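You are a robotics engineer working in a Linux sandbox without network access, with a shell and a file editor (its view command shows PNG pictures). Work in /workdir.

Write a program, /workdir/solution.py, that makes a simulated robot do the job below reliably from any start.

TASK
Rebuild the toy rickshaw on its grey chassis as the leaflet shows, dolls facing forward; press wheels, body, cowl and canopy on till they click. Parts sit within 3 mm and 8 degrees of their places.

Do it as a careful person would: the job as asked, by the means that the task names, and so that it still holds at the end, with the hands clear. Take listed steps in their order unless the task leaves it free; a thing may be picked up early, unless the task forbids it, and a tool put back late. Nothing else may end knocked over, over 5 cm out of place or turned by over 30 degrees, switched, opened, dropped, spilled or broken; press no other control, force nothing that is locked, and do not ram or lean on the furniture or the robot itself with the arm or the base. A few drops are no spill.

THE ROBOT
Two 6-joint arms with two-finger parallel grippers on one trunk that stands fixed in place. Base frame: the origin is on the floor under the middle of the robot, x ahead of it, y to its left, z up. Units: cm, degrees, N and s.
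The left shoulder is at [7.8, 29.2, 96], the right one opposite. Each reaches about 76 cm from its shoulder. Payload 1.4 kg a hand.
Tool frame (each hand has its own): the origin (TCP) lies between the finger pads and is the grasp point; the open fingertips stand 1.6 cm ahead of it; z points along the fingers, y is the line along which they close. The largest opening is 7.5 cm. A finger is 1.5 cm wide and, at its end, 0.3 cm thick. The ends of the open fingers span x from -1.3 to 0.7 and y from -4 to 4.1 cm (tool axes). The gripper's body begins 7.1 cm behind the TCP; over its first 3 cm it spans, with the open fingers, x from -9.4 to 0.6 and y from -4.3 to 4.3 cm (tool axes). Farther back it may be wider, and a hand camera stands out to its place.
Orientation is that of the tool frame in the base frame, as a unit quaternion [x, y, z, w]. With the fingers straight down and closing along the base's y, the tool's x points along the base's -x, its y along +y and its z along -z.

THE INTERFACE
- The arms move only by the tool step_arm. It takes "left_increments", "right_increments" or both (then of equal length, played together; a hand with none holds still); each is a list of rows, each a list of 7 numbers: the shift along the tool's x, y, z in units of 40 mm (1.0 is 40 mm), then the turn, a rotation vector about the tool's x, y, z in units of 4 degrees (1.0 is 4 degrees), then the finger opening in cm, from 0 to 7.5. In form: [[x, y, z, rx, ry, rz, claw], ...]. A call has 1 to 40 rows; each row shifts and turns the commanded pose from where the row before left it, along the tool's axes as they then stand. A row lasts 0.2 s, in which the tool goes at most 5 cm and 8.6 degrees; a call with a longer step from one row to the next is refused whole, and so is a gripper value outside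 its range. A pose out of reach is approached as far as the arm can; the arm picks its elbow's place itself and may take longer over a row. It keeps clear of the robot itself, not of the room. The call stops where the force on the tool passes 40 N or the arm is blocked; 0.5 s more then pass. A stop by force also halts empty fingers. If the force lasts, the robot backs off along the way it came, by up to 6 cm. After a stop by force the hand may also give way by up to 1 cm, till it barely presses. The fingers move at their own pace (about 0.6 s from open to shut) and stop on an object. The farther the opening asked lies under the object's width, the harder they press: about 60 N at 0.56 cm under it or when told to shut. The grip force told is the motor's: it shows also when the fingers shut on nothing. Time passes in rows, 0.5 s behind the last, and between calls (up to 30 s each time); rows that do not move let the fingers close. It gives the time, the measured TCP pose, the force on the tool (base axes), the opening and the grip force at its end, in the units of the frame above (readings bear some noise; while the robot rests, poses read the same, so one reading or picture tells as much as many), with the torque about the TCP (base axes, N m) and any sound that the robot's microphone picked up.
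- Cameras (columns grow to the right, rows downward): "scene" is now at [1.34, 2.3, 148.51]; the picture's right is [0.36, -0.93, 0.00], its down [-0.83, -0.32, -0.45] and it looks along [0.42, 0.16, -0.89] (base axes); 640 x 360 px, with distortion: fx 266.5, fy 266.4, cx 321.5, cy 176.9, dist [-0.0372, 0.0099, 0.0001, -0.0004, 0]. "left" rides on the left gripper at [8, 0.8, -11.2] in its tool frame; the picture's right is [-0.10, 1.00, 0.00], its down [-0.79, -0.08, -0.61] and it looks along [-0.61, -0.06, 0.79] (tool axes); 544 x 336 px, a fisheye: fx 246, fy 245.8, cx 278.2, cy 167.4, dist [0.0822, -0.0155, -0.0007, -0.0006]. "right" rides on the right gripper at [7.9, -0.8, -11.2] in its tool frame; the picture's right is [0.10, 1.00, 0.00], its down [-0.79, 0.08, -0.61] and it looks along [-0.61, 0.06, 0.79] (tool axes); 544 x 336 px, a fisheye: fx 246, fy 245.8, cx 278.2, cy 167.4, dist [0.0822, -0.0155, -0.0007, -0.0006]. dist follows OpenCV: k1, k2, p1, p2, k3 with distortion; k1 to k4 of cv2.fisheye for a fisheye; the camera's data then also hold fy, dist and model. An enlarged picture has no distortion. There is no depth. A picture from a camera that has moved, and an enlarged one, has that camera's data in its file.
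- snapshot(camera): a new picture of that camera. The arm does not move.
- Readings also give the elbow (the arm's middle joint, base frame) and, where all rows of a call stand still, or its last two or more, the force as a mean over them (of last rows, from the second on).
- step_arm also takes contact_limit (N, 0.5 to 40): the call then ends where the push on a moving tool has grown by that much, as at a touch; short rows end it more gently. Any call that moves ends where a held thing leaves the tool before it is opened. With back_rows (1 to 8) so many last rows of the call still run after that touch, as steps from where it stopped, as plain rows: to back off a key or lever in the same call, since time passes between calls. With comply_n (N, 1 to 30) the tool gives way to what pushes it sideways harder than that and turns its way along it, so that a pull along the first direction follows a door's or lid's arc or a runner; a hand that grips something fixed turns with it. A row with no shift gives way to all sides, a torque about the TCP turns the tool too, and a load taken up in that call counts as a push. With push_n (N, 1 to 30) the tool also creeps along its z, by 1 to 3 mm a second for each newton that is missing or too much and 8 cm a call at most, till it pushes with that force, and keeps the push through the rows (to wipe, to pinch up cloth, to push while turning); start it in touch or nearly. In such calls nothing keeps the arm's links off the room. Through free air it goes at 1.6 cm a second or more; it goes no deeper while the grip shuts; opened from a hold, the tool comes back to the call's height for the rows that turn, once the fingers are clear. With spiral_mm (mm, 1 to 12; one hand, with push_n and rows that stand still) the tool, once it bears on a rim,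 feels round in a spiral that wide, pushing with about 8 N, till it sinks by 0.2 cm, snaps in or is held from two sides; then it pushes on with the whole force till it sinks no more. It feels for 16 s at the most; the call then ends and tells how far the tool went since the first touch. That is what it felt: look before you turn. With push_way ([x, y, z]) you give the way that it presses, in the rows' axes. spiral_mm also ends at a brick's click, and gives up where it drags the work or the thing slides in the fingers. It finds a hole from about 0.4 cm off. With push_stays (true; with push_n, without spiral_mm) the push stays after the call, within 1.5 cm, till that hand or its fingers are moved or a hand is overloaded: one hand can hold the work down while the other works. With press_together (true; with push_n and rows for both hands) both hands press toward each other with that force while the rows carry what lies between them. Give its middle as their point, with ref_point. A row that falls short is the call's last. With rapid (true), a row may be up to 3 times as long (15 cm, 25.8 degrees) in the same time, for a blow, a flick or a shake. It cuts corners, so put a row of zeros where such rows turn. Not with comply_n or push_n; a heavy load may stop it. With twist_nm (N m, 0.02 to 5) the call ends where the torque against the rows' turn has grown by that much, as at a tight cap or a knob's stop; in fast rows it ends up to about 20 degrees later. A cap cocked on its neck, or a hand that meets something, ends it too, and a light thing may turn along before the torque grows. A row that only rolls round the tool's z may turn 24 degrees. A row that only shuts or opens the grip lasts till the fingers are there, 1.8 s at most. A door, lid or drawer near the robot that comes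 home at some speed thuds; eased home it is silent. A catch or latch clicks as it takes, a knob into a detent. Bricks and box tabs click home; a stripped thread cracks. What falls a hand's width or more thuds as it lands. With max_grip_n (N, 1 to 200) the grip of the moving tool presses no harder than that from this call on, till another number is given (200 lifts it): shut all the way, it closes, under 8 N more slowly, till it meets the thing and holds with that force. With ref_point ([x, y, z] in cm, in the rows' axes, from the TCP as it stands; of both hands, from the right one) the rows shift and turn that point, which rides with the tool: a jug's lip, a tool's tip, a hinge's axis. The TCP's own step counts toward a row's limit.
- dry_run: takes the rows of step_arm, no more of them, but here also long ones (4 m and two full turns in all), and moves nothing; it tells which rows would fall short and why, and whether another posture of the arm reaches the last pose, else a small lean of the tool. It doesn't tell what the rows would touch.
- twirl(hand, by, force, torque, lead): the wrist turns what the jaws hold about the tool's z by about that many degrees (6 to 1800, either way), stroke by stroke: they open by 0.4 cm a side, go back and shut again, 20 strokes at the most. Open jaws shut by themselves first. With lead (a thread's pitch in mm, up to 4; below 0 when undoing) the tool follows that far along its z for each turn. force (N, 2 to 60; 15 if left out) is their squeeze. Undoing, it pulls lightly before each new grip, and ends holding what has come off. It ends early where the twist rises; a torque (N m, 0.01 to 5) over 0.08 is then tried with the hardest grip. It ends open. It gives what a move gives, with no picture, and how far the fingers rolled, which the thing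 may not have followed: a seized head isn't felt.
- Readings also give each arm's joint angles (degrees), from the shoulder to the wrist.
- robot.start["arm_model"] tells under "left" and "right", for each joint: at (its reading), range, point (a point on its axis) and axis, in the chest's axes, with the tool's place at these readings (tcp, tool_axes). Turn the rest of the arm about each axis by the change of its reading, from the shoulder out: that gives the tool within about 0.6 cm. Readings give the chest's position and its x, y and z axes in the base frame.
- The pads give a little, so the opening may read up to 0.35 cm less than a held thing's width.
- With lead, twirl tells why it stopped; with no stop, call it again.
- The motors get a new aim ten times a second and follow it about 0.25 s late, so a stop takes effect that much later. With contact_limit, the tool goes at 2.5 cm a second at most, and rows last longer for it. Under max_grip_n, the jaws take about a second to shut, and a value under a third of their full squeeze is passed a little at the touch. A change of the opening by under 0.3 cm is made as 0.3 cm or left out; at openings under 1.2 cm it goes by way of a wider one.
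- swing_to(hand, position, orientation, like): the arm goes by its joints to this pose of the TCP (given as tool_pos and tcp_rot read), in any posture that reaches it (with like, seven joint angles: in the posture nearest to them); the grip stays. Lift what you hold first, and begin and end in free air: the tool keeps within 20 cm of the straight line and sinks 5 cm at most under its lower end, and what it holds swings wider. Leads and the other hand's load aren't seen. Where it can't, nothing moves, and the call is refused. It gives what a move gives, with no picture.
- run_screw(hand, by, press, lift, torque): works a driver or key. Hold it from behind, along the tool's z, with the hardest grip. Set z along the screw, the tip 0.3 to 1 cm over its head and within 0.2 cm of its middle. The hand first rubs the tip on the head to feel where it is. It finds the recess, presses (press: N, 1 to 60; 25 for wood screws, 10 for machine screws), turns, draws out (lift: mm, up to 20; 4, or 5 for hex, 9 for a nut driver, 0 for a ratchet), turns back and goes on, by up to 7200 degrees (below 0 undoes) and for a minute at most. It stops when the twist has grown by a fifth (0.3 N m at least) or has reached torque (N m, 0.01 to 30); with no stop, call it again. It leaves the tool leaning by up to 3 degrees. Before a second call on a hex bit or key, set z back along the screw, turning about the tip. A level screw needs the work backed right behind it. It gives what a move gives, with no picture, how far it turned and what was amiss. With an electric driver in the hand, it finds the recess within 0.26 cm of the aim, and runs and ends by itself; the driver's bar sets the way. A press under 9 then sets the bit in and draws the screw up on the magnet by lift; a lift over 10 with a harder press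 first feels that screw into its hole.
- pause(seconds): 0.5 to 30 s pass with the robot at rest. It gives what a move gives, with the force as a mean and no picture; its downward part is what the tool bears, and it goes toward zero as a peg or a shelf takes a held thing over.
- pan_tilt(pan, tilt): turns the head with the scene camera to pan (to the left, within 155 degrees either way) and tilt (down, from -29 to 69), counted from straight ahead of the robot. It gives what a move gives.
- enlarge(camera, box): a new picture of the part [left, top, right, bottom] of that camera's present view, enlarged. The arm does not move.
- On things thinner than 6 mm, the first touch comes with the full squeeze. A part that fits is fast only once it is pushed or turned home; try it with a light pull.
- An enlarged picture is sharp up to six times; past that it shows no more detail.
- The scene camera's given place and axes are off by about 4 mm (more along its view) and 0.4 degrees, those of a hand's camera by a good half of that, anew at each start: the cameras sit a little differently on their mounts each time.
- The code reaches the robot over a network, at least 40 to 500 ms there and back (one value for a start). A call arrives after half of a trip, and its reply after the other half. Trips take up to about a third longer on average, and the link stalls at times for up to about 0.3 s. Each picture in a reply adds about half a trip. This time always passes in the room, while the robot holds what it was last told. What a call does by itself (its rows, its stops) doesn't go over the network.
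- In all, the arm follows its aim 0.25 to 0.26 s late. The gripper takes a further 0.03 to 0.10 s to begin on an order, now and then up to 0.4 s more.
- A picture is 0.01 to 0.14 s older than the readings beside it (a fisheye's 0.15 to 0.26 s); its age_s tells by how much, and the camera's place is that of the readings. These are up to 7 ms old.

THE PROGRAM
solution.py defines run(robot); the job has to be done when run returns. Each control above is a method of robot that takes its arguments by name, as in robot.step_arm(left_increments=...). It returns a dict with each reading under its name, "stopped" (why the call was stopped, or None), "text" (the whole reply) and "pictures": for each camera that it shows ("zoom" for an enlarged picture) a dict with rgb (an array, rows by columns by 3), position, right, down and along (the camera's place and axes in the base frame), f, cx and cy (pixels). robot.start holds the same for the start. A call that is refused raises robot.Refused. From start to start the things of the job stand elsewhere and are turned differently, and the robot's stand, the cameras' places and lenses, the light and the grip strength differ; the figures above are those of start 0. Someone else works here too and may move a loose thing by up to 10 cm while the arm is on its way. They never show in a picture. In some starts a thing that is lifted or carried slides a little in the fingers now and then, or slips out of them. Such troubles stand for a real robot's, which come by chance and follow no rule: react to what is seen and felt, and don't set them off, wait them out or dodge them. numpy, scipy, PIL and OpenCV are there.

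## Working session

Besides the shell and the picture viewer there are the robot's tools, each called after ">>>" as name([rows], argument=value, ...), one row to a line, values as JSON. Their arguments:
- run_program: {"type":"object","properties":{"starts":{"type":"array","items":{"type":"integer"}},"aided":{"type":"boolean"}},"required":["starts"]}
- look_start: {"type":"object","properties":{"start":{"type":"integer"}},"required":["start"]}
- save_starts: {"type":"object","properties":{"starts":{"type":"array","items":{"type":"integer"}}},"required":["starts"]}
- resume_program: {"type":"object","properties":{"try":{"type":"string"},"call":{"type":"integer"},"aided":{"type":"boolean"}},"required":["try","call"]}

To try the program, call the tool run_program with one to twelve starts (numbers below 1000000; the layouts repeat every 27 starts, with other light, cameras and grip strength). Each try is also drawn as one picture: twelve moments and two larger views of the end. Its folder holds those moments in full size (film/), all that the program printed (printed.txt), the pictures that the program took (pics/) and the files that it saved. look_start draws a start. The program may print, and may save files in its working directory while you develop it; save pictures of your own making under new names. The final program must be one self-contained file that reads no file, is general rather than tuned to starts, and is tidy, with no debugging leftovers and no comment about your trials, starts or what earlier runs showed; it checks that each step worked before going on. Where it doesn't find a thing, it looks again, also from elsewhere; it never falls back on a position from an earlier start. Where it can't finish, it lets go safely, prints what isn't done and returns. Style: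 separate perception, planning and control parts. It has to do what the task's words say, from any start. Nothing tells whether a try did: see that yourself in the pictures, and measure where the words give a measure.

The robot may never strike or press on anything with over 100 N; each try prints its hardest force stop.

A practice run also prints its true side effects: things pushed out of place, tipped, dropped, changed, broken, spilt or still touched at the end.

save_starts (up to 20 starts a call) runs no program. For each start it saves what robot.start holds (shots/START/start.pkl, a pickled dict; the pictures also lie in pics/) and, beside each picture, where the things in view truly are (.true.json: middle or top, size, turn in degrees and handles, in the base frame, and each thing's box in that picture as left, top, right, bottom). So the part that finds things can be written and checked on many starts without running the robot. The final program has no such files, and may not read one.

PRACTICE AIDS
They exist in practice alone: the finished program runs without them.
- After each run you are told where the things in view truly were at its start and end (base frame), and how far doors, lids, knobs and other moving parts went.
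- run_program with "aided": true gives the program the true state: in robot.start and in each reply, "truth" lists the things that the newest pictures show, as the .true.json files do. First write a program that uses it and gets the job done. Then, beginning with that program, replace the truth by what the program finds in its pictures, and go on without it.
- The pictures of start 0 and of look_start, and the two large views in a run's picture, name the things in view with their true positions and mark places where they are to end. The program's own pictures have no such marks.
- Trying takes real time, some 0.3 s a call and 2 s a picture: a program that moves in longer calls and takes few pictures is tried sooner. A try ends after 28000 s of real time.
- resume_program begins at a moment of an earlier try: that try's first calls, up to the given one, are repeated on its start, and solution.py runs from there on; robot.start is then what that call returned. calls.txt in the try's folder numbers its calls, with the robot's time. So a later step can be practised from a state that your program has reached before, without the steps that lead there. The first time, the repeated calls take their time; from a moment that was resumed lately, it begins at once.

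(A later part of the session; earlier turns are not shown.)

```bash
cd /workdir; wc -l src/*.py exp/harness.py; ls runs | tail -12; df -h /workdir | tail -1
```

```text
   170 src/belief.py
    66 src/eyes.py
   117 src/geo.py
   229 src/job.py
    75 src/kin.py
   139 src/parts.py
   481 src/plan.py
   231 src/rig.py
   272 src/scout.py
   183 src/shapes.py
   248 src/spot.py
   367 src/steps.py
   287 src/vision.py
   188 exp/harness.py
  3053 total
036_start12
036_start14
036_start16
036_start6
037_start0
037_start1
037_start2
037_start3
037_start4
037_start6
038_start3
039_start3
/dev/vda        252G  8.2G   73G  11% /
```

```bash
cd /workdir; cat src/parts.py src/belief.py
```

```text
import functools
from shapes import *


def peg(x, y, low, top, colour):
    return lathe([(0.29, low), (0.29, top - 0.15), (0.18, top)], colour, (x, y, 0), sides=12)


def stub(x, inner, outer):
    return lathe([(0.25, inner), (0.25, outer - 0.12), (0.16, outer)], "steel", (x, 0, 0.7), "y", 12, 0.3)


def bevelled(x, y, z, colour, bevel=0.15):
    """A key that narrows at its top."""
    return Solid([*box(x, y, (z[0], z[1] - bevel), colour).points,
                  *box((x[0] + bevel, x[1] - bevel), y - bevel, z, colour).points], colour)


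def arch(x, z, inner, outer, y, colour):
    angles = np.radians(np.linspace(25, 155, 7))
    return [slab([(x + r * np.cos(a), z + r * np.sin(a)) for a in pair for r in (inner, outer)], y, colour)
            for pair in zip(angles, angles[1:])]


def dome(radius, low, colour, at, axis="z", rings=7, sides=20, trust=1.0):
    """The part of a ball that lies more than `low` beyond its middle."""
    angles = np.linspace(np.arcsin(low / radius), 1.53, rings)
    return lathe(zip(radius * np.cos(angles), radius * np.sin(angles)), colour, at, axis, sides, trust)


HEAD = (0, 0, 3.235)


def doll(colour):
    return Shape([lathe([(0.86, 0), (0.89, 0.3), (0.89, 1.8), (0.67, 2.3), (0.3, 2.55)], colour, sides=24),
                  dome(0.825, -0.8, "skin", HEAD, rings=12), dome(0.85, 0.41, "hair", HEAD, rings=5),
                  dome(0.845, -0.16, "hair", HEAD, "x").moved(turn("z", 180)),
                  *mirrored(dome(0.107, -0.09, "hair", (0.72, 0.28, 3.3), "x", 4, 6, 0.5))], across(1.2, 1.78, 0), round_=True)


def across(height, width, cost):
    """Pinches from all sides of something round."""
    return [((0, 0, height), (np.cos(a), np.sin(a), 0), width, cost) for a in np.radians(range(0, 180, 30))]


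CHASSIS = Shape([
    box((0, 12.9), 2.5, (0, 1.2), "grey", 0.03), box((12.9, 15.5), 0.365, (0.02, 1.2), "black"),
    box((-0.28, 0), 2.38, (0.28, 0.81), "black"), bevelled((8.5, 9.27), 0.84, (1.2, 1.93), "grey"),
    *mirrored(stub(2.82, 2.5, 3.3), stub(14.73, 0.365, 1.19), peg(3.52, 1.3, 1.2, 2, "grey"), peg(12.01, 1.3, 1.2, 2, "grey"))],
    [((x, 0, 0.6), "y", 5.0, abs(x - 7.5) / 4) for x in (1.0, 4.8, 6.0, 7.2, 8.6, 10.2, 11.6)])
WHEEL = Shape([lathe([(1.55, 0), (1.7, 0.22), (1.7, 0.87), (1.55, 1.02)], "black", sides=32),
               lathe([(1.1, 0.9), (1.1, 1.025)], "hub", sides=24, trust=0.5),
               lathe([(0.3, -0.005), (0.3, 0.1)], "hole", sides=12, trust=0.7)],
              across(0.55, 3.4, 0), alike=0, round_=True)
BODY = Shape([
    box(3.5, 2.5, (0, 0.9), "black"), box((-3.5, -3.14), 2.5, (0.9, 3.2), "black"),
    box((3.15, 3.5), 2.5, (0.9, 2.4), "black"), box((-3.76, -3.5), 2.76, (2.45, 2.7), "black"),
    box((-0.09, 0.21), 0.8, (0.9, 1.5), "black"), box((-3.53, -3.5), 1.02, (1.04, 1.79), "yellow"),
    *mirrored(slab([(-3.5, 0.9), (-3.5, 3.2), (0.81, 3.2), (1.41, 2.0), (1.41, 0.9)], (2.14, 2.5), "black"),
              slab([(1.41, 0.9), (1.41, 1.37), (3.15, 2.4), (3.5, 2.4), (3.5, 0.9)], (2.14, 2.5), "black"),
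              box((-3.5, 0.6), (2.5, 2.76), (2.45, 2.7), "black"), *arch(-0.7, -0.485, 2.02, 2.24, (2.5, 3.71), "black"),
              box((-3.56, -3.5), (1.4, 2.25), (1.15, 2.0), "red"))],
    [((-0.3, 0, 2.57), "y", 5.52, 0), ((2.7, 0, 0.9), "y", 5.0, 2), ((3.325, 0, 1.8), "x", 0.35, 3),
     ((-3.2, 1.9, 1.6), "z", 3.2, 4), ((-3.2, -1.9, 1.6), "z", 3.2, 4)])
COWL = Shape([
    box((-1.5, 0.9), 2.5, (0, 2.68), "black"), lathe([(0.29, 2.66), (0.29, 2.685)], "hole", (-0.9, 0, 0), sides=12),
    *mirrored(lathe([(0.425, 0.9), (0.34, 1.03), (0.13, 1.09)], "lamp", (0, 2.01, 1.975), "x", 12)),
    slab([(0.9, 1.48), (0.9, 1.77), (2.53, 1.87), (3.72, 1.57), (4.19, 1.18)], 1.59, "orange")],
    [((-0.2, 0, 1.6), "y", 5.0, 0), ((-0.3, 0, 2.3), "x", 2.4, 2), *(((-0.3, y, 1.34), "z", 2.68, 2) for y in (-1.7, 0, 1.7))])
SEAT = Shape([box(1.2, 1.49, (0, 1.99), "brown", 0.08), box((-1.49, -1.11), 1.49, (0.92, 3.2), "brown", 0.12),
              peg(0, 0, 1.99, 2.79, "brown")],
             [((-0.1, 0, 1.4), "y", 2.98, 0), ((-0.15, 0, 1.5), "x", 2.69, 1), ((-1.3, 0, 2.7), "x", 0.38, 3)])
BENCH = Shape([box((-1.83, 1.06), 2.05, (0, 1.3), "red", 0.16), box((-1.83, -1.12), 2.05, (1.27, 4.03), "red", 0.22),
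               peg(0, 0, 1.3, 2.09, "red")],
              [((-1.475, 0, 3.2), "y", 4.1, 0), ((-0.4, 0, 0.65), "y", 4.1, 0.5), ((-1.475, 0, 3.2), "x", 0.71, 0.5),
               ((0, 1.3, 0.65), "z", 1.3, 2), ((0, -1.3, 0.65), "z", 1.3, 2)])
HANDLEBAR = Shape([lathe([(0.15, -0.9), (0.245, -0.77), (0.245, 0)], "steel", sides=12, trust=0.5),
                   lathe([(0.495, 0), (0.495, 1.21)], "lead"), lathe([(0.317, -1.8), (0.317, 1.8)], "lead", (0, 0, 1.51), "y", 12)],
                  [*(((x, 0, 1.5), "y", 3.4, 0.5 + 5 * abs(x)) for x in (-0.15, 0, 0.15)), ((0, 0, 1.5), "x", 0.62, 1.5),
                   ((0, 0, 0.65), "x", 0.98, 0), ((0, 0, 0.55), "y", 0.98, 1.5), ((0, 0, 0.45), "z", 2.7, 3),
                   *(((0, y, 1.5), "z", 0.62, abs(y)) for y in (-1.5, -1.15, 1.15, 1.5))], alike=2)
DRIVER, PASSENGER = doll("green"), doll("pink")
QUARTER = np.radians(np.linspace(0, 90, 6))


def roof_rib(x, low, top):
    return [(x, side * y, z) for side in (-1, 1)
            for y, z in [(2.85, low), *zip(1.98 + 0.87 * np.cos(QUARTER), top - 0.69 + 0.69 * np.sin(QUARTER))]]


def screen_frame(low, top, y):
    return slab([(6.6 - 0.107 * z - back, z) for z in (low, top) for back in (0, 0.54)], y, "orange")


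CANOPY = Shape([
    Solid([*(p for a in QUARTER for p in roof_rib(-5.13 - 1.47 * np.cos(a), 4, 4.54 + 1.07 * np.sin(a))),
           *roof_rib(-2.55, 4, 5.61)], "orange"),
    Solid([*roof_rib(-2.55, 4.8, 5.61), *roof_rib(4.9, 4.8, 5.61), *roof_rib(6.17, 4.69, 5.42)], "orange"),
    box((-6.6, -6.35), 2.6, (0, 4), "orange"), box((-6.62, -6.6), 1.4, (2.17, 3.57), "lead"),
    screen_frame(0, 0.67, 2.13), screen_frame(4.52, 5, 2.13), bevelled((-2.65, -0.85), 0.4, (5.61, 6.4), "orange"),
    *mirrored(box((-6.6, -2.55), (2.6, 2.85), (0, 4), "orange"), screen_frame(0, 5, (2.13, 2.5)))],
    [((-1.0, 0, 4.85), "y", 5.65, 0.5), ((-3.2, 0, 4.0), "y", 5.65, 0), ((2.5, 0, 4.85), "y", 5.65, 2),
     ((-4.3, 1.7, 2.8), "z", 5.61, 3), ((-4.3, -1.7, 2.8), "z", 5.61, 3)])
SUITCASE = Shape([box(1.9, 1.3, (0, 1.59), "blue", 0.1), box((1.24, 1.58), 1.315, (0.06, 1.62), "strap"),
                  box((-1.58, -1.24), 1.315, (0.06, 1.62), "strap")],
                 [((0, 0, 0.85), "y", 2.6, 0), ((0, 0, 0.85), "x", 3.8, 0.3), ((0, 0, 0.795), "z", 1.59, 1)], alike=2)
BLOCK = Shape([box(0.9, 0.9, (0, 1.2), "wood")], alike=4)
PAGE = shift(z=0.2) @ turn("y", 30)
LEAFLET = Shape([slab([(0, 0), (19.3, 0), (15.1, 26.5), (0, 0.2)], 21, "paper")], spacing=1.0, lines=drawn(
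    -1, *(apply(PAGE, [(0, -20, z), (0, 20, z)]) for z in (-0.16, 0.72, 9.56, 18.32, 27.12)),
    *(apply(PAGE, [(0, y, 1), (0, y, 27)]) for y in (-20.24, -10.16, 0, 10.16, 20.24))),
    prints=[(colour, apply(PAGE, [(0, y, z) for y, z in spots])) for colour, spots in (
        ("blue", [(5.1, 5.4), (-3.9, 7.9), (-13.3, 4.5), (1.1, 8.6)]),
        ("orange", [(15.6, 6.4), (-5.8, 6.8), (-1.9, 6), (-7.6, 3), (-11.3, 4.5), (-16, 4.5), (-19, 4.6), (14.7, 13.7)]),
        ("black", [(16.3, 14.3), (-13.5, 23.3), (-2.5, 3.6), (8.7, 20.2), (3.8, 23.4), (-8.8, 21.8)]))])
TRAY_FLOOR = 0.4
TRAY = Shape([box(15.4, 10.9, (0, TRAY_FLOOR), "floor", trust=0), *mirrored(box(15.5, (10.6, 11), (0, 1.5), "table")),
              box((15.1, 15.5), 11, (0, 1.5), "table"), box((-15.5, -15.1), 11, (0, 1.5), "table")], alike=2, spacing=1.0,
             lines=drawn(1, *([(-14, y, 1.5), (14, y, 1.5)] for y in (-10.8, 10.8)), *([(x, -9.5, 1.5), (x, 9.5, 1.5)] for x in (-15.3, 15.3))))

BASE_PLATE = Shape([box((-20, 18), 38, (78, 86.5), "black", trust=0)])
UNSEEN = Shape([box((20, 120), 100, (0, 12), "black", trust=0), box((52, 120), 100, (0, 30), "black", trust=0),
                *mirrored(box((0, 120), (58, 100), (0, 80), "black", trust=0))])
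WALL = Shape([box((0, 60), 150, (0, 80), "black", trust=0)])
MAST = Shape([box((-12, 0), 4, (86, 150), "black", trust=0)])

FINGER_SECTIONS = [  # z; then x and the inner and outer y of the front edge; then those of the back edge
    (1.52, 0.5, 0, 0.05, -0.25, 0.05, 0.1), (1.3, 0.65, 0, 0.25, -0.54, 0, 0.27), (0, 0.68, 0, 0.44, -1.7, 0, 0.49),
    (-1.5, 0.66, 0, 0.73, -3.06, 0.08, 0.76), (-3, 0.67, 0.16, 1.34, -4.39, 0.17, 1.41),
    (-4.5, 0.66, 0.21, 1.97, -6.18, 0.32, 1.66), (-6.2, 0.66, 0.43, 2.58, -9.14, 0.3, 1.5)]


@functools.lru_cache(maxsize=64)
def gripper(width):
    """The hand at an opening, in the tool frame."""
    rings = [[(xf, width / 2 + a, z), (xf, width / 2 + b, z), (xb, width / 2 + c, z), (xb, width / 2 + d, z)]
             for z, xf, a, b, xb, c, d in FINGER_SECTIONS]
    pieces = [Solid(a + b, "finger", trust=float(a[0][2] > -2)) for a, b in zip(rings, rings[1:])]
    return Shape([*mirrored(*pieces), box((-9.4, 0.7), 5.5, (-10, -6.2), "finger", trust=0)], spacing=0.3)
import numpy as np
from geo import *
from vision import *


class Belief:
    """One Gaussian over the errors of the arms, the cameras and the things: an extended Kalman filter."""

    def __init__(self):
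        self.nodes, self.covariance = [], np.zeros((0, 0))

    def enrol(self, node, covariance):
        start, size = len(self.covariance), len(covariance)
        self.covariance = np.pad(self.covariance, (0, size))
        self.covariance[start:, start:] = covariance
        self.nodes.append(node)
        return slice(start, start + size)

    def slope(self, a, b):
        """How the pose of `b` as seen from `a` (None: the room) changes with the errors, in the axes of `b`."""
        return b.slope() if a is None else b.slope() - adjoint(inv(b.pose) @ a.pose) @ a.slope()

    def doubt(self, a, b):
        slope = self.slope(a, b)
        return slope @ self.covariance @ slope.T

    def _correct(self, a, b, at, target, noise, information):
        """Moves frame `at` on `b` toward `target` in `a`, as far as the covariances and `noise` let it."""
        total = np.zeros(len(self.covariance))
        for _ in range(3):
            slope = adjoint(inv(at)) @ self.slope(a, b)
            shared = self.covariance @ slope.T
            prior = slope @ shared + noise
            miss = pose_twist(inv(b.pose @ at) @ (target if a is None else a.pose @ target))
            step = shared @ np.linalg.solve(prior, miss + slope @ total) - total
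            for node in self.nodes:
                node.nudge(step[node.span])
            total += step
        weight = np.linalg.inv(prior) if information is None else np.linalg.solve(np.eye(6) + information @ prior,
                                                                                  information)
        self.covariance -= shared @ weight @ shared.T
        self.covariance = (self.covariance + self.covariance.T) / 2

    def tell(self, a, b, expected, cm, degrees, at=np.eye(4)):
        """Takes in that frame `at` on `b` lies at `expected` in `a`, within these spreads."""
        self._correct(a, b, at, expected, spread(cm, degrees), None)

    def surprise(self, a, b, expected, cm, degrees, at=np.eye(4)):
        """By how many standard deviations such a tale differs from the belief."""
        lever, miss = adjoint(inv(at)), pose_twist(inv(b.pose @ at) @ a.pose @ expected)
        return np.sqrt(miss @ np.linalg.solve(lever @ self.doubt(a, b) @ lever.T + spread(cm, degrees), miss))

    def absorb(self, camera, thing, fit):
        sight = inv(fit.pose)[:3, 3]
        depth = np.r_[unit(sight), 0, 0, 0] * 0.02 * max(norm(sight) - 24, 0)
        self._correct(camera, thing, np.eye(4), fit.pose, FIT_NOISE + np.outer(depth, depth), fit.information)


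FIT_NOISE = spread(0.012, 0.2)


class Frame:
    """A pose that is fixed to a parent (None: the room) and known only within some spread."""

    def __init__(self, belief, parent, local, cm, degrees):
        self.belief, self.parent, self.local = belief, parent, local
        self.span = belief.enrol(self, spread(cm, degrees))

    @property
    def pose(self):
        return self.local if self.parent is None else self.parent.pose @ self.local

    def slope(self):
        slope = np.zeros((6, len(self.belief.covariance)))
        if self.parent is not None:
            slope = adjoint(inv(self.local)) @ self.parent.slope()
        slope[:, self.span] += np.eye(6)
        return slope

    def nudge(self, step):
        self.local = self.local @ twist_pose(step)

    def _restate(self, slope):
        change = np.eye(len(self.belief.covariance))
        change[self.span] = slope
        self.belief.covariance = change @ self.belief.covariance @ change.T

    def attach(self, parent):
        """From now on it moves with `parent`."""
        self._restate(self.belief.slope(parent, self))
        self.parent, self.local = parent, self.pose if parent is None else inv(parent.pose) @ self.pose

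    def reframe(self, t):
        """It has turned out to lie at `t` of where it was thought."""
        self._restate(adjoint(inv(t)) @ np.eye(len(self.belief.covariance))[self.span])
        self.local = self.local @ t

    def loosen(self, covariance):
        """It may have moved by so much."""
        self.belief.covariance[self.span, self.span] += covariance

    def place(self, parent, local, covariance):
        """Forgets what was known and starts from a new guess."""
        self.belief.covariance[self.span] = self.belief.covariance[:, self.span] = 0
        self.parent, self.local = parent, local
        self.loosen(covariance)


class Wrist:
    """The true pose of a tool. It differs from the read one by each joint's offset, its give under the arm's weight
    and its play, by the first joint's backlash, and by a wobble. Play and wobble are forgotten as the arm moves on."""

    OFFSET, GIVE, PLAY = [1.5, 1.5, 1.5, 2, 2, 3], [0, 0.1, 0.1, 0.4, 0.4, 0.4], [0.05, 0.03, 0.03, 0.06, 0.1, 0.1]
    VARIANCE = np.r_[np.radians([*OFFSET, *GIVE, *PLAY]) ** 2, np.diag(spread(0.2, 0.5))]
    BACKLASH = 0.12

    def __init__(self, belief, chain, read, joints):
        self.belief, self.chain, self.read, self.joints = belief, chain, read, joints
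        self.errors, self.lag = np.zeros(24), 0.0
        self.span = belief.enrol(self, np.diag(self.VARIANCE))
        self.nudge(0)

    def _true_joints(self, joints, errors, lag):
        give = errors[6:12] * self.chain.weight_torques(joints)
        return joints + np.degrees(errors[:6] + give + errors[12:18]) + lag * np.eye(6)[0]

    def _error(self, joints, errors, lag):
        return inv(self.chain.pose(joints)) @ self.chain.pose(self._true_joints(joints, errors, lag)) @ twist_pose(errors[18:])

    def nudge(self, step):
        self.errors = self.errors + step
        self.true_joints = self._true_joints(self.joints, self.errors, self.lag)
        self.pose = self.read @ self._error(self.joints, self.errors, self.lag)

    def slope(self):
        tool, points, axes = self.chain.forward(self.true_joints)
        turns = np.hstack([np.cross(axes, tool[:3, 3] - points) @ tool[:3, :3], axes @ tool[:3, :3]]).T
        slope = np.zeros((6, len(self.belief.covariance)))
        slope[:, self.span] = np.hstack([turns, turns * self.chain.weight_torques(self.joints), turns, np.eye(6)])
        return slope

    def _kept(self, read, joints):
        """The shares of the errors that are left after a move to these readings."""
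        way = np.linalg.norm(read[:3, 3] - self.read[:3, 3]) / 30 + angle_between(read, self.read) / 60
        play = np.exp(-np.abs(joints - self.joints) / 0.25 - min(0.3, 10 * way))
        return np.r_[np.ones(12), play, np.full(6, np.exp(-(way / 0.7) ** 2 - 0.03 * way - 0.0003))]

    def as_read(self, goal):
        """What the motors will read when the tool truly stands at `goal`."""
        now, then = self.chain.inverse(np.array([self.pose, goal]))
        lag = np.clip(self.lag - 4 * (then - now)[0], -self.BACKLASH, self.BACKLASH)
        left = self.errors * self._kept(goal @ inv(self.pose) @ self.read, self.joints + then - now)
        return goal @ inv(self._error(2 * then - self._true_joints(then, left, lag), left, lag))

    def moved_to(self, read, joints, passed=()):
        """Takes in new readings, and the poses that the motors have passed on the way to them."""
        swings = self.chain.inverse(np.array([self.read, *passed, read]))[:, 0]
        behind = swings - swings[-1]
        last = np.r_[behind[0], behind[np.abs(behind) > 3 * self.BACKLASH]][-1]
        kept, covariance = self._kept(read, joints), self.belief.covariance
        self.read, self.joints, self.lag = read, joints, np.clip(self.lag + last, -self.BACKLASH, self.BACKLASH)
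        covariance[self.span] *= kept[:, None]
        covariance[:, self.span] *= kept
        covariance[self.span, self.span] += np.diag((1 - kept ** 2) * self.VARIANCE)
        self.nudge(self.errors * (kept - 1))

    def loosen(self, covariance):
        """A load may have bent the arm by so much more than its motors tell."""
        wobble = slice(self.span.stop - 6, self.span.stop)
        self.belief.covariance[wobble, wobble] += covariance
```

```bash
cd /workdir; cat src/rig.py src/eyes.py
```

```text
import itertools
import numpy as np
from geo import *
from kin import *
from belief import *
from parts import *
from plan import moved, GROUND


class Trouble(Exception):
    """A step did not go as it should."""


class Thing(Frame):
    """Something with a shape that lies on the table, sits on another thing or is in a hand."""

    def __init__(self, rig, name, shape):
        super().__init__(rig.belief, None, np.eye(4), 0, 0)
        self.rig, self.name, self.shape = rig, name, shape
        self.found, self.sure, self.failures = False, True, []
        rig.things.append(self)

    @property
    def middle(self):
        return apply(self.pose, self.shape.middle)

    @property
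    def holder(self):
        """The hand that carries it, if any."""
        if isinstance(self.parent, Thing):
            return self.parent.holder
        return next((hand for hand in self.rig.hands if hand.tool is self.parent), None)

    @property
    def members(self):
        """The thing and all that sits on it."""
        return [self, *(m for thing in self.rig.things if thing.parent is self and thing.found for m in thing.members)]

    def upright_frame(self):
        """A frame at its middle with the room's axes, in its own frame."""
        return inv(self.pose) @ pose(self.middle)

    def play(self, cm, degrees):
        """The covariance of a slide by about so much, between the pads or on what it stands on."""
        if isinstance(self.parent, Wrist):
            return spread((cm, cm / 5, cm), (degrees / 4, degrees, degrees / 4), inv(self.local))
        return spread((cm, cm, cm / 4), (degrees / 4, degrees / 4, degrees), self.upright_frame())

    def free_spin(self):
        """The turn of a round thing about its axis that lines its x-z plane up with how it lies or is held."""
        if not self.shape.round or not (self.holder or abs(self.pose[2, 2]) < 0.7):
            return np.eye(4)
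        return turn("z", heading(self.local[1]) - 90 if self.holder else heading(self.pose[2]))

    def misses(self, hand, grasps):
        """What it costs that grasps like these have failed before."""
        return sum((4.0 * (who is hand) * ((angle_between(grasps, failed) < 20) & (norm((grasps - failed)[:, :3, 3]) < 1.2))
                    for who, failed in self.failures), np.zeros(len(grasps)))


class Hand:
    """One arm with its gripper and camera. Poses given to it are true poses, as far as the belief knows them."""

    def __init__(self, rig, side):
        self.rig, self.side, start = rig, side, rig.reply
        self.chain, self.lens = Chain(start, side), Picture(start["pictures"][side])
        self.tool = Wrist(rig.belief, self.chain, *self.reading())
        self.mount = inv(self.tool.read) @ self.lens.pose
        self.camera = Frame(rig.belief, self.tool, self.mount, 0.25, 0.3)
        self.aim, self.claw, self.gripped = self.tool.read, min(7.5, self.width), 0.0
        self.tool.shape = gripper(round(self.width, 2))

    def reading(self):
        reply = self.rig.reply
        read = pose(reply[self.side + "_tool_pos"], Rotation.from_quat(reply[self.side + "_tcp_rot"]).as_matrix())
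        return read, np.array(reply[self.side + "_joint angles"])[JOINTS]

    @property
    def width(self):
        return self.rig.reply[self.side + "_width"]

    @property
    def force(self):
        return np.array(self.rig.reply[self.side + "_contact_force"])

    @property
    def joints(self):
        """The true joint angles."""
        return self.tool.true_joints

    @property
    def load(self):
        return next((thing for thing in self.rig.things if thing.parent is self.tool), None)

    def load_spheres(self):
        if self.load is None:
            return None
        return np.vstack([moved(inv(self.tool.pose) @ member.pose, member.shape.skin) for member in self.load.members])

    def solve(self, goal):
        """The true joint angles of a pose, and how far the motors are from their ends there."""
        joints = self.chain.inverse(goal)
        return joints, self.chain.leeway(joints - np.degrees(self.tool.errors[:6]))

    def steps(self, poses, cm=4.0, degrees=8.0):
        """Steps that lead through poses by no more than so much each."""
        way = [self.tool.read, *map(self.tool.as_read, poses)]
        marks = np.cumsum([0] + [max(norm((b - a)[:3, 3]) / cm, angle_between(a, b) / degrees, 1e-6)
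                                 for a, b in zip(way, way[1:])])
        stops = np.interp(np.linspace(0, marks[-1], int(np.ceil(marks[-1])) + 1), marks, np.arange(len(way)))
        legs = np.minimum(stops.astype(int), len(way) - 2)
        way = [blend(way[leg], way[leg + 1], stop - leg) for leg, stop in zip(legs, stops)]
        return [pose_twist(inv(a) @ b) for a, b in zip(way, way[1:])]

    def steps_to_aim(self, aim, cm=1.0):
        """Steps that bring the commanded pose to `aim`, wherever the tool is."""
        count = int(max(norm((aim - self.aim)[:3, 3]) / cm, angle_between(aim, self.aim) / 6)) + 1
        way = [blend(self.aim, aim, s) for s in np.linspace(0, 1, count + 1)]
        return [pose_twist(inv(a) @ b) for a, b in zip(way, way[1:])]

    def move(self, *poses, cm=4.0, degrees=8.0, still=0, **options):
        return self.rig.drive({self: self.steps(poses, cm, degrees)}, still, **options)

    def miss(self, goal):
        return apart(goal, self.tool.pose)

    def creep(self, goal, within, tries=4):
        """Moves up to a pose till the readings say that the tool is there; tells whether nothing was in the way."""
        free = self.force
        for _ in range(tries):
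            if self.miss(goal) < within:
                break
            slack = inv(self.tool.read) @ self.aim
            stopped = self.move(goal, cm=1, degrees=4, still=2, contact_limit=8)
            if stopped or abs(self.force - free)[2] > 3.2 or norm(self.force - free) > 7:
                self.rig.drive({self: self.steps_to_aim(self.tool.read @ slack)})
                return False
        return self.miss(goal) < 0.3

    def grip(self, width):
        self.claw = min(width, 7.5)
        self.rig.drive({self: []}, 1)

    def rest(self):
        """Waits till the arm is still; stretched out, it swings on after a move."""
        for _ in range(5):
            before = self.tool.read
            self.rig.call("pause", seconds=0.5)
            if apart(before, self.tool.read) < 0.05:
                break

    def picture(self, point=None, radius=None):
        """A picture taken at rest: the whole view, or what lies within `radius` of a point, enlarged."""
        if self.joints[2] < 48:
            self.rest()
        if point is None:
            return Picture(self.rig.call("snapshot", camera=self.side)["pictures"][self.side])
        local = apply(inv(self.camera.pose), point)
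        half = np.clip(1.05 * self.lens.focal[0] * np.arctan(radius / norm(local)), 45, 167)
        middle = np.clip(self.lens.pixels(local), half, self.lens.size - half)
        box = [int(v) for v in (*(middle - half), *(middle + half))]
        return Picture(self.rig.call("enlarge", camera=self.side, box=box)["pictures"]["zoom"])


class Rig:
    """The robot, and what is believed about it and the things."""

    def __init__(self, robot):
        self.robot, self.reply, self.belief, self.things = robot, robot.start, Belief(), []
        self.hands = [Hand(self, side) for side in ("left", "right")]
        self.table = Frame(self.belief, None, shift(z=USUAL_TABLE_HEIGHT), (0, 0, 1.5), 0)
        self.ground = np.minimum(GROUND[..., 0] - 32, 52 - np.abs(GROUND[..., 1]))
        self.site, self.clicks, self.disturbed, self.fences = None, 0, False, [(UNSEEN, self.table.pose)]

    def other(self, hand):
        return self.hands[hand is self.hands[0]]

    @property
    def level(self):
        return self.table.pose[2, 3]

    @property
    def scenery(self):
        free = [thing for thing in self.things if thing.found and not isinstance(thing.parent, Thing)]
        return [*(member for thing in free for member in thing.members), *(hand.tool for hand in self.hands)]

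    def call(self, control, ways=(), **arguments):
        """Uses a control and takes in its readings; `ways` are the hands with the poses that they are to pass."""
        try:
            reply = getattr(self.robot, control)(**arguments)
        except self.robot.Refused as refusal:
            raise Trouble(f"{control} was refused: {refusal}")
        self.reply = {**self.reply, **reply, "stopped": reply.get("stopped") or "out of reach" in reply["text"]}
        self.clicks += any(sound in str(reply.get("heard")) for sound in ("snap", "click"))
        for hand in self.hands if "left_tool_pos" in reply else ():
            hand.tool.moved_to(*hand.reading(), () if self.reply["stopped"] else dict(ways).get(hand, ()))
            hand.tool.shape = gripper(round(hand.width, 2))
        return self.reply

    def drive(self, moves, still=0, **options):
        """Plays the steps of one hand or of both together, then some still rows. Tells why it stopped, if it did."""
        count, stopped = max(map(len, moves.values())) + still, None
        moves = {hand: np.vstack([*steps, np.zeros((count - len(steps), 6))]) for hand, steps in moves.items()}
        for start in range(0, count, 40):
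            rows, shifts = {}, {}
            for hand, steps in moves.items():
                steps = steps[start:start + 40]
                rows[hand.side + "_increments"] = [[*row, float(hand.claw)] for row in (steps / ROW_UNITS).tolist()]
                shifts[hand] = np.array(list(itertools.accumulate(map(twist_pose, steps), np.matmul)))
            ways = [(hand, hand.tool.read @ shifts[hand]) for hand in moves]
            stopped = self.call("step_arm", ways, **rows, **options)["stopped"]
            for hand in moves:
                hand.aim = hand.tool.read if stopped else hand.aim @ shifts[hand][-1]
            self._mind_loads(moves, stopped)
            if stopped:
                break
        return stopped

    def _mind_loads(self, moving, stopped):
        """Notes what has slipped out of a hand."""
        for hand in self.hands:
            thing = hand.load
            left = hand in moving and len(moving) == 1 and "left the tool" in str(stopped)
            if thing and hand.claw == 0 and (left or hand.width < max(hand.gripped - 0.9, hand.gripped / 2)):
                thing.attach(self.table)
                thing.found = False
                raise Trouble(f"the {thing.name} slipped out of the {hand.side} hand")


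USUAL_TABLE_HEIGHT = 74.0
ROW_UNITS = np.repeat([4, np.radians(4)], 3)
import numpy as np
from geo import *
from rig import *
from plan import *


class Eyes:
    """Measures things in the hands' pictures and tells the belief."""

    def __init__(self, rig):
        self.rig = rig

    def others(self, hand, thing):
        view = inv(hand.camera.pose)
        return [(other.shape, view @ other.pose) for other in self.rig.scenery if other is not thing]

    def fit(self, picture, hand, thing, extra=0, start=None):
        doubt = self.rig.belief.doubt(hand.camera, thing) + FIT_NOISE + extra
        problem = picture, thing.shape, inv(hand.camera.pose) @ thing.pose, doubt, self.others(hand, thing)
        return best_fit(*problem) if start is None else Fit(*problem, start, 0.06)

    def take_in(self, picture, hand, thing):
        """Fits a thing where it is believed to be; one that is free to shift, also a little beside that.
        Tells whether it was seen there; None if it should be hidden."""
        fit = first = self.fit(picture, hand, thing)
        if fit.extent < 1.5:
            return None
        free = isinstance(thing, Thing) and not isinstance(thing.parent, Thing)
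        leeway, least = (0.25, 4), 0.55
        for wider in ((0.25, 4), (0.9, 12)) if free else ():
            if fit.agreement < 0.85:
                second = self.fit(picture, hand, thing, self.shifts(hand, thing, *wider)[2])
                if second.extent > 0.7 * first.extent and second.agreement > fit.agreement + 0.1 + 0.7 / second.extent:
                    fit, leeway, least = second, wider, 0.68
        if fit.agreement < least or fit.extent < 1.5:
            return False
        if free and (fit is not first or fit.surprise > 3.5):
            fit = self.allow_for(fit, hand, thing, leeway)
        self.rig.belief.absorb(hand.camera, thing, fit)
        return True

    @staticmethod
    def shifts(hand, thing, cm, degrees):
        """The covariances of a slide of the thing and of a sway of the hand, and what both do to the view."""
        slide, sway = thing.play(cm, degrees), spread(cm / 3, degrees / 6) * (thing.holder is not hand)
        lever = adjoint(inv(thing.pose) @ hand.tool.pose)
        return slide, sway, slide + lever @ sway @ lever.T

    def allow_for(self, fit, hand, thing, leeway):
        """Loosens the belief just enough to explain a fit, and fits anew from there."""
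        slide, sway, both = self.shifts(hand, thing, *leeway)
        doubt = self.rig.belief.doubt(hand.camera, thing) + FIT_NOISE
        share = next((s for s in 0.5 ** np.arange(7, 0, -1) if fit.twist @ np.linalg.solve(doubt + s * both, fit.twist) < 8), 1)
        thing.loosen(share * slide)
        hand.tool.loosen(share * sway)
        return self.fit(fit.picture, hand, thing, start=fit.pose)

    def measure(self, hand, things, point=None, radius=None):
        """Takes an enlarged picture about the first thing, or a point, and tells which things were seen in it."""
        point = things[0].middle if point is None else point
        picture = hand.picture(point, radius or things[0].shape.reach + 1.5)
        return [self.take_in(picture, hand, thing) for thing in things]

    def know_fingers(self, hand):
        """Finds how the camera sits on the hand."""
        return self.measure(hand, [hand.tool], apply(hand.tool.pose, (0, 0, -0.5)), 6.5)[0]
```

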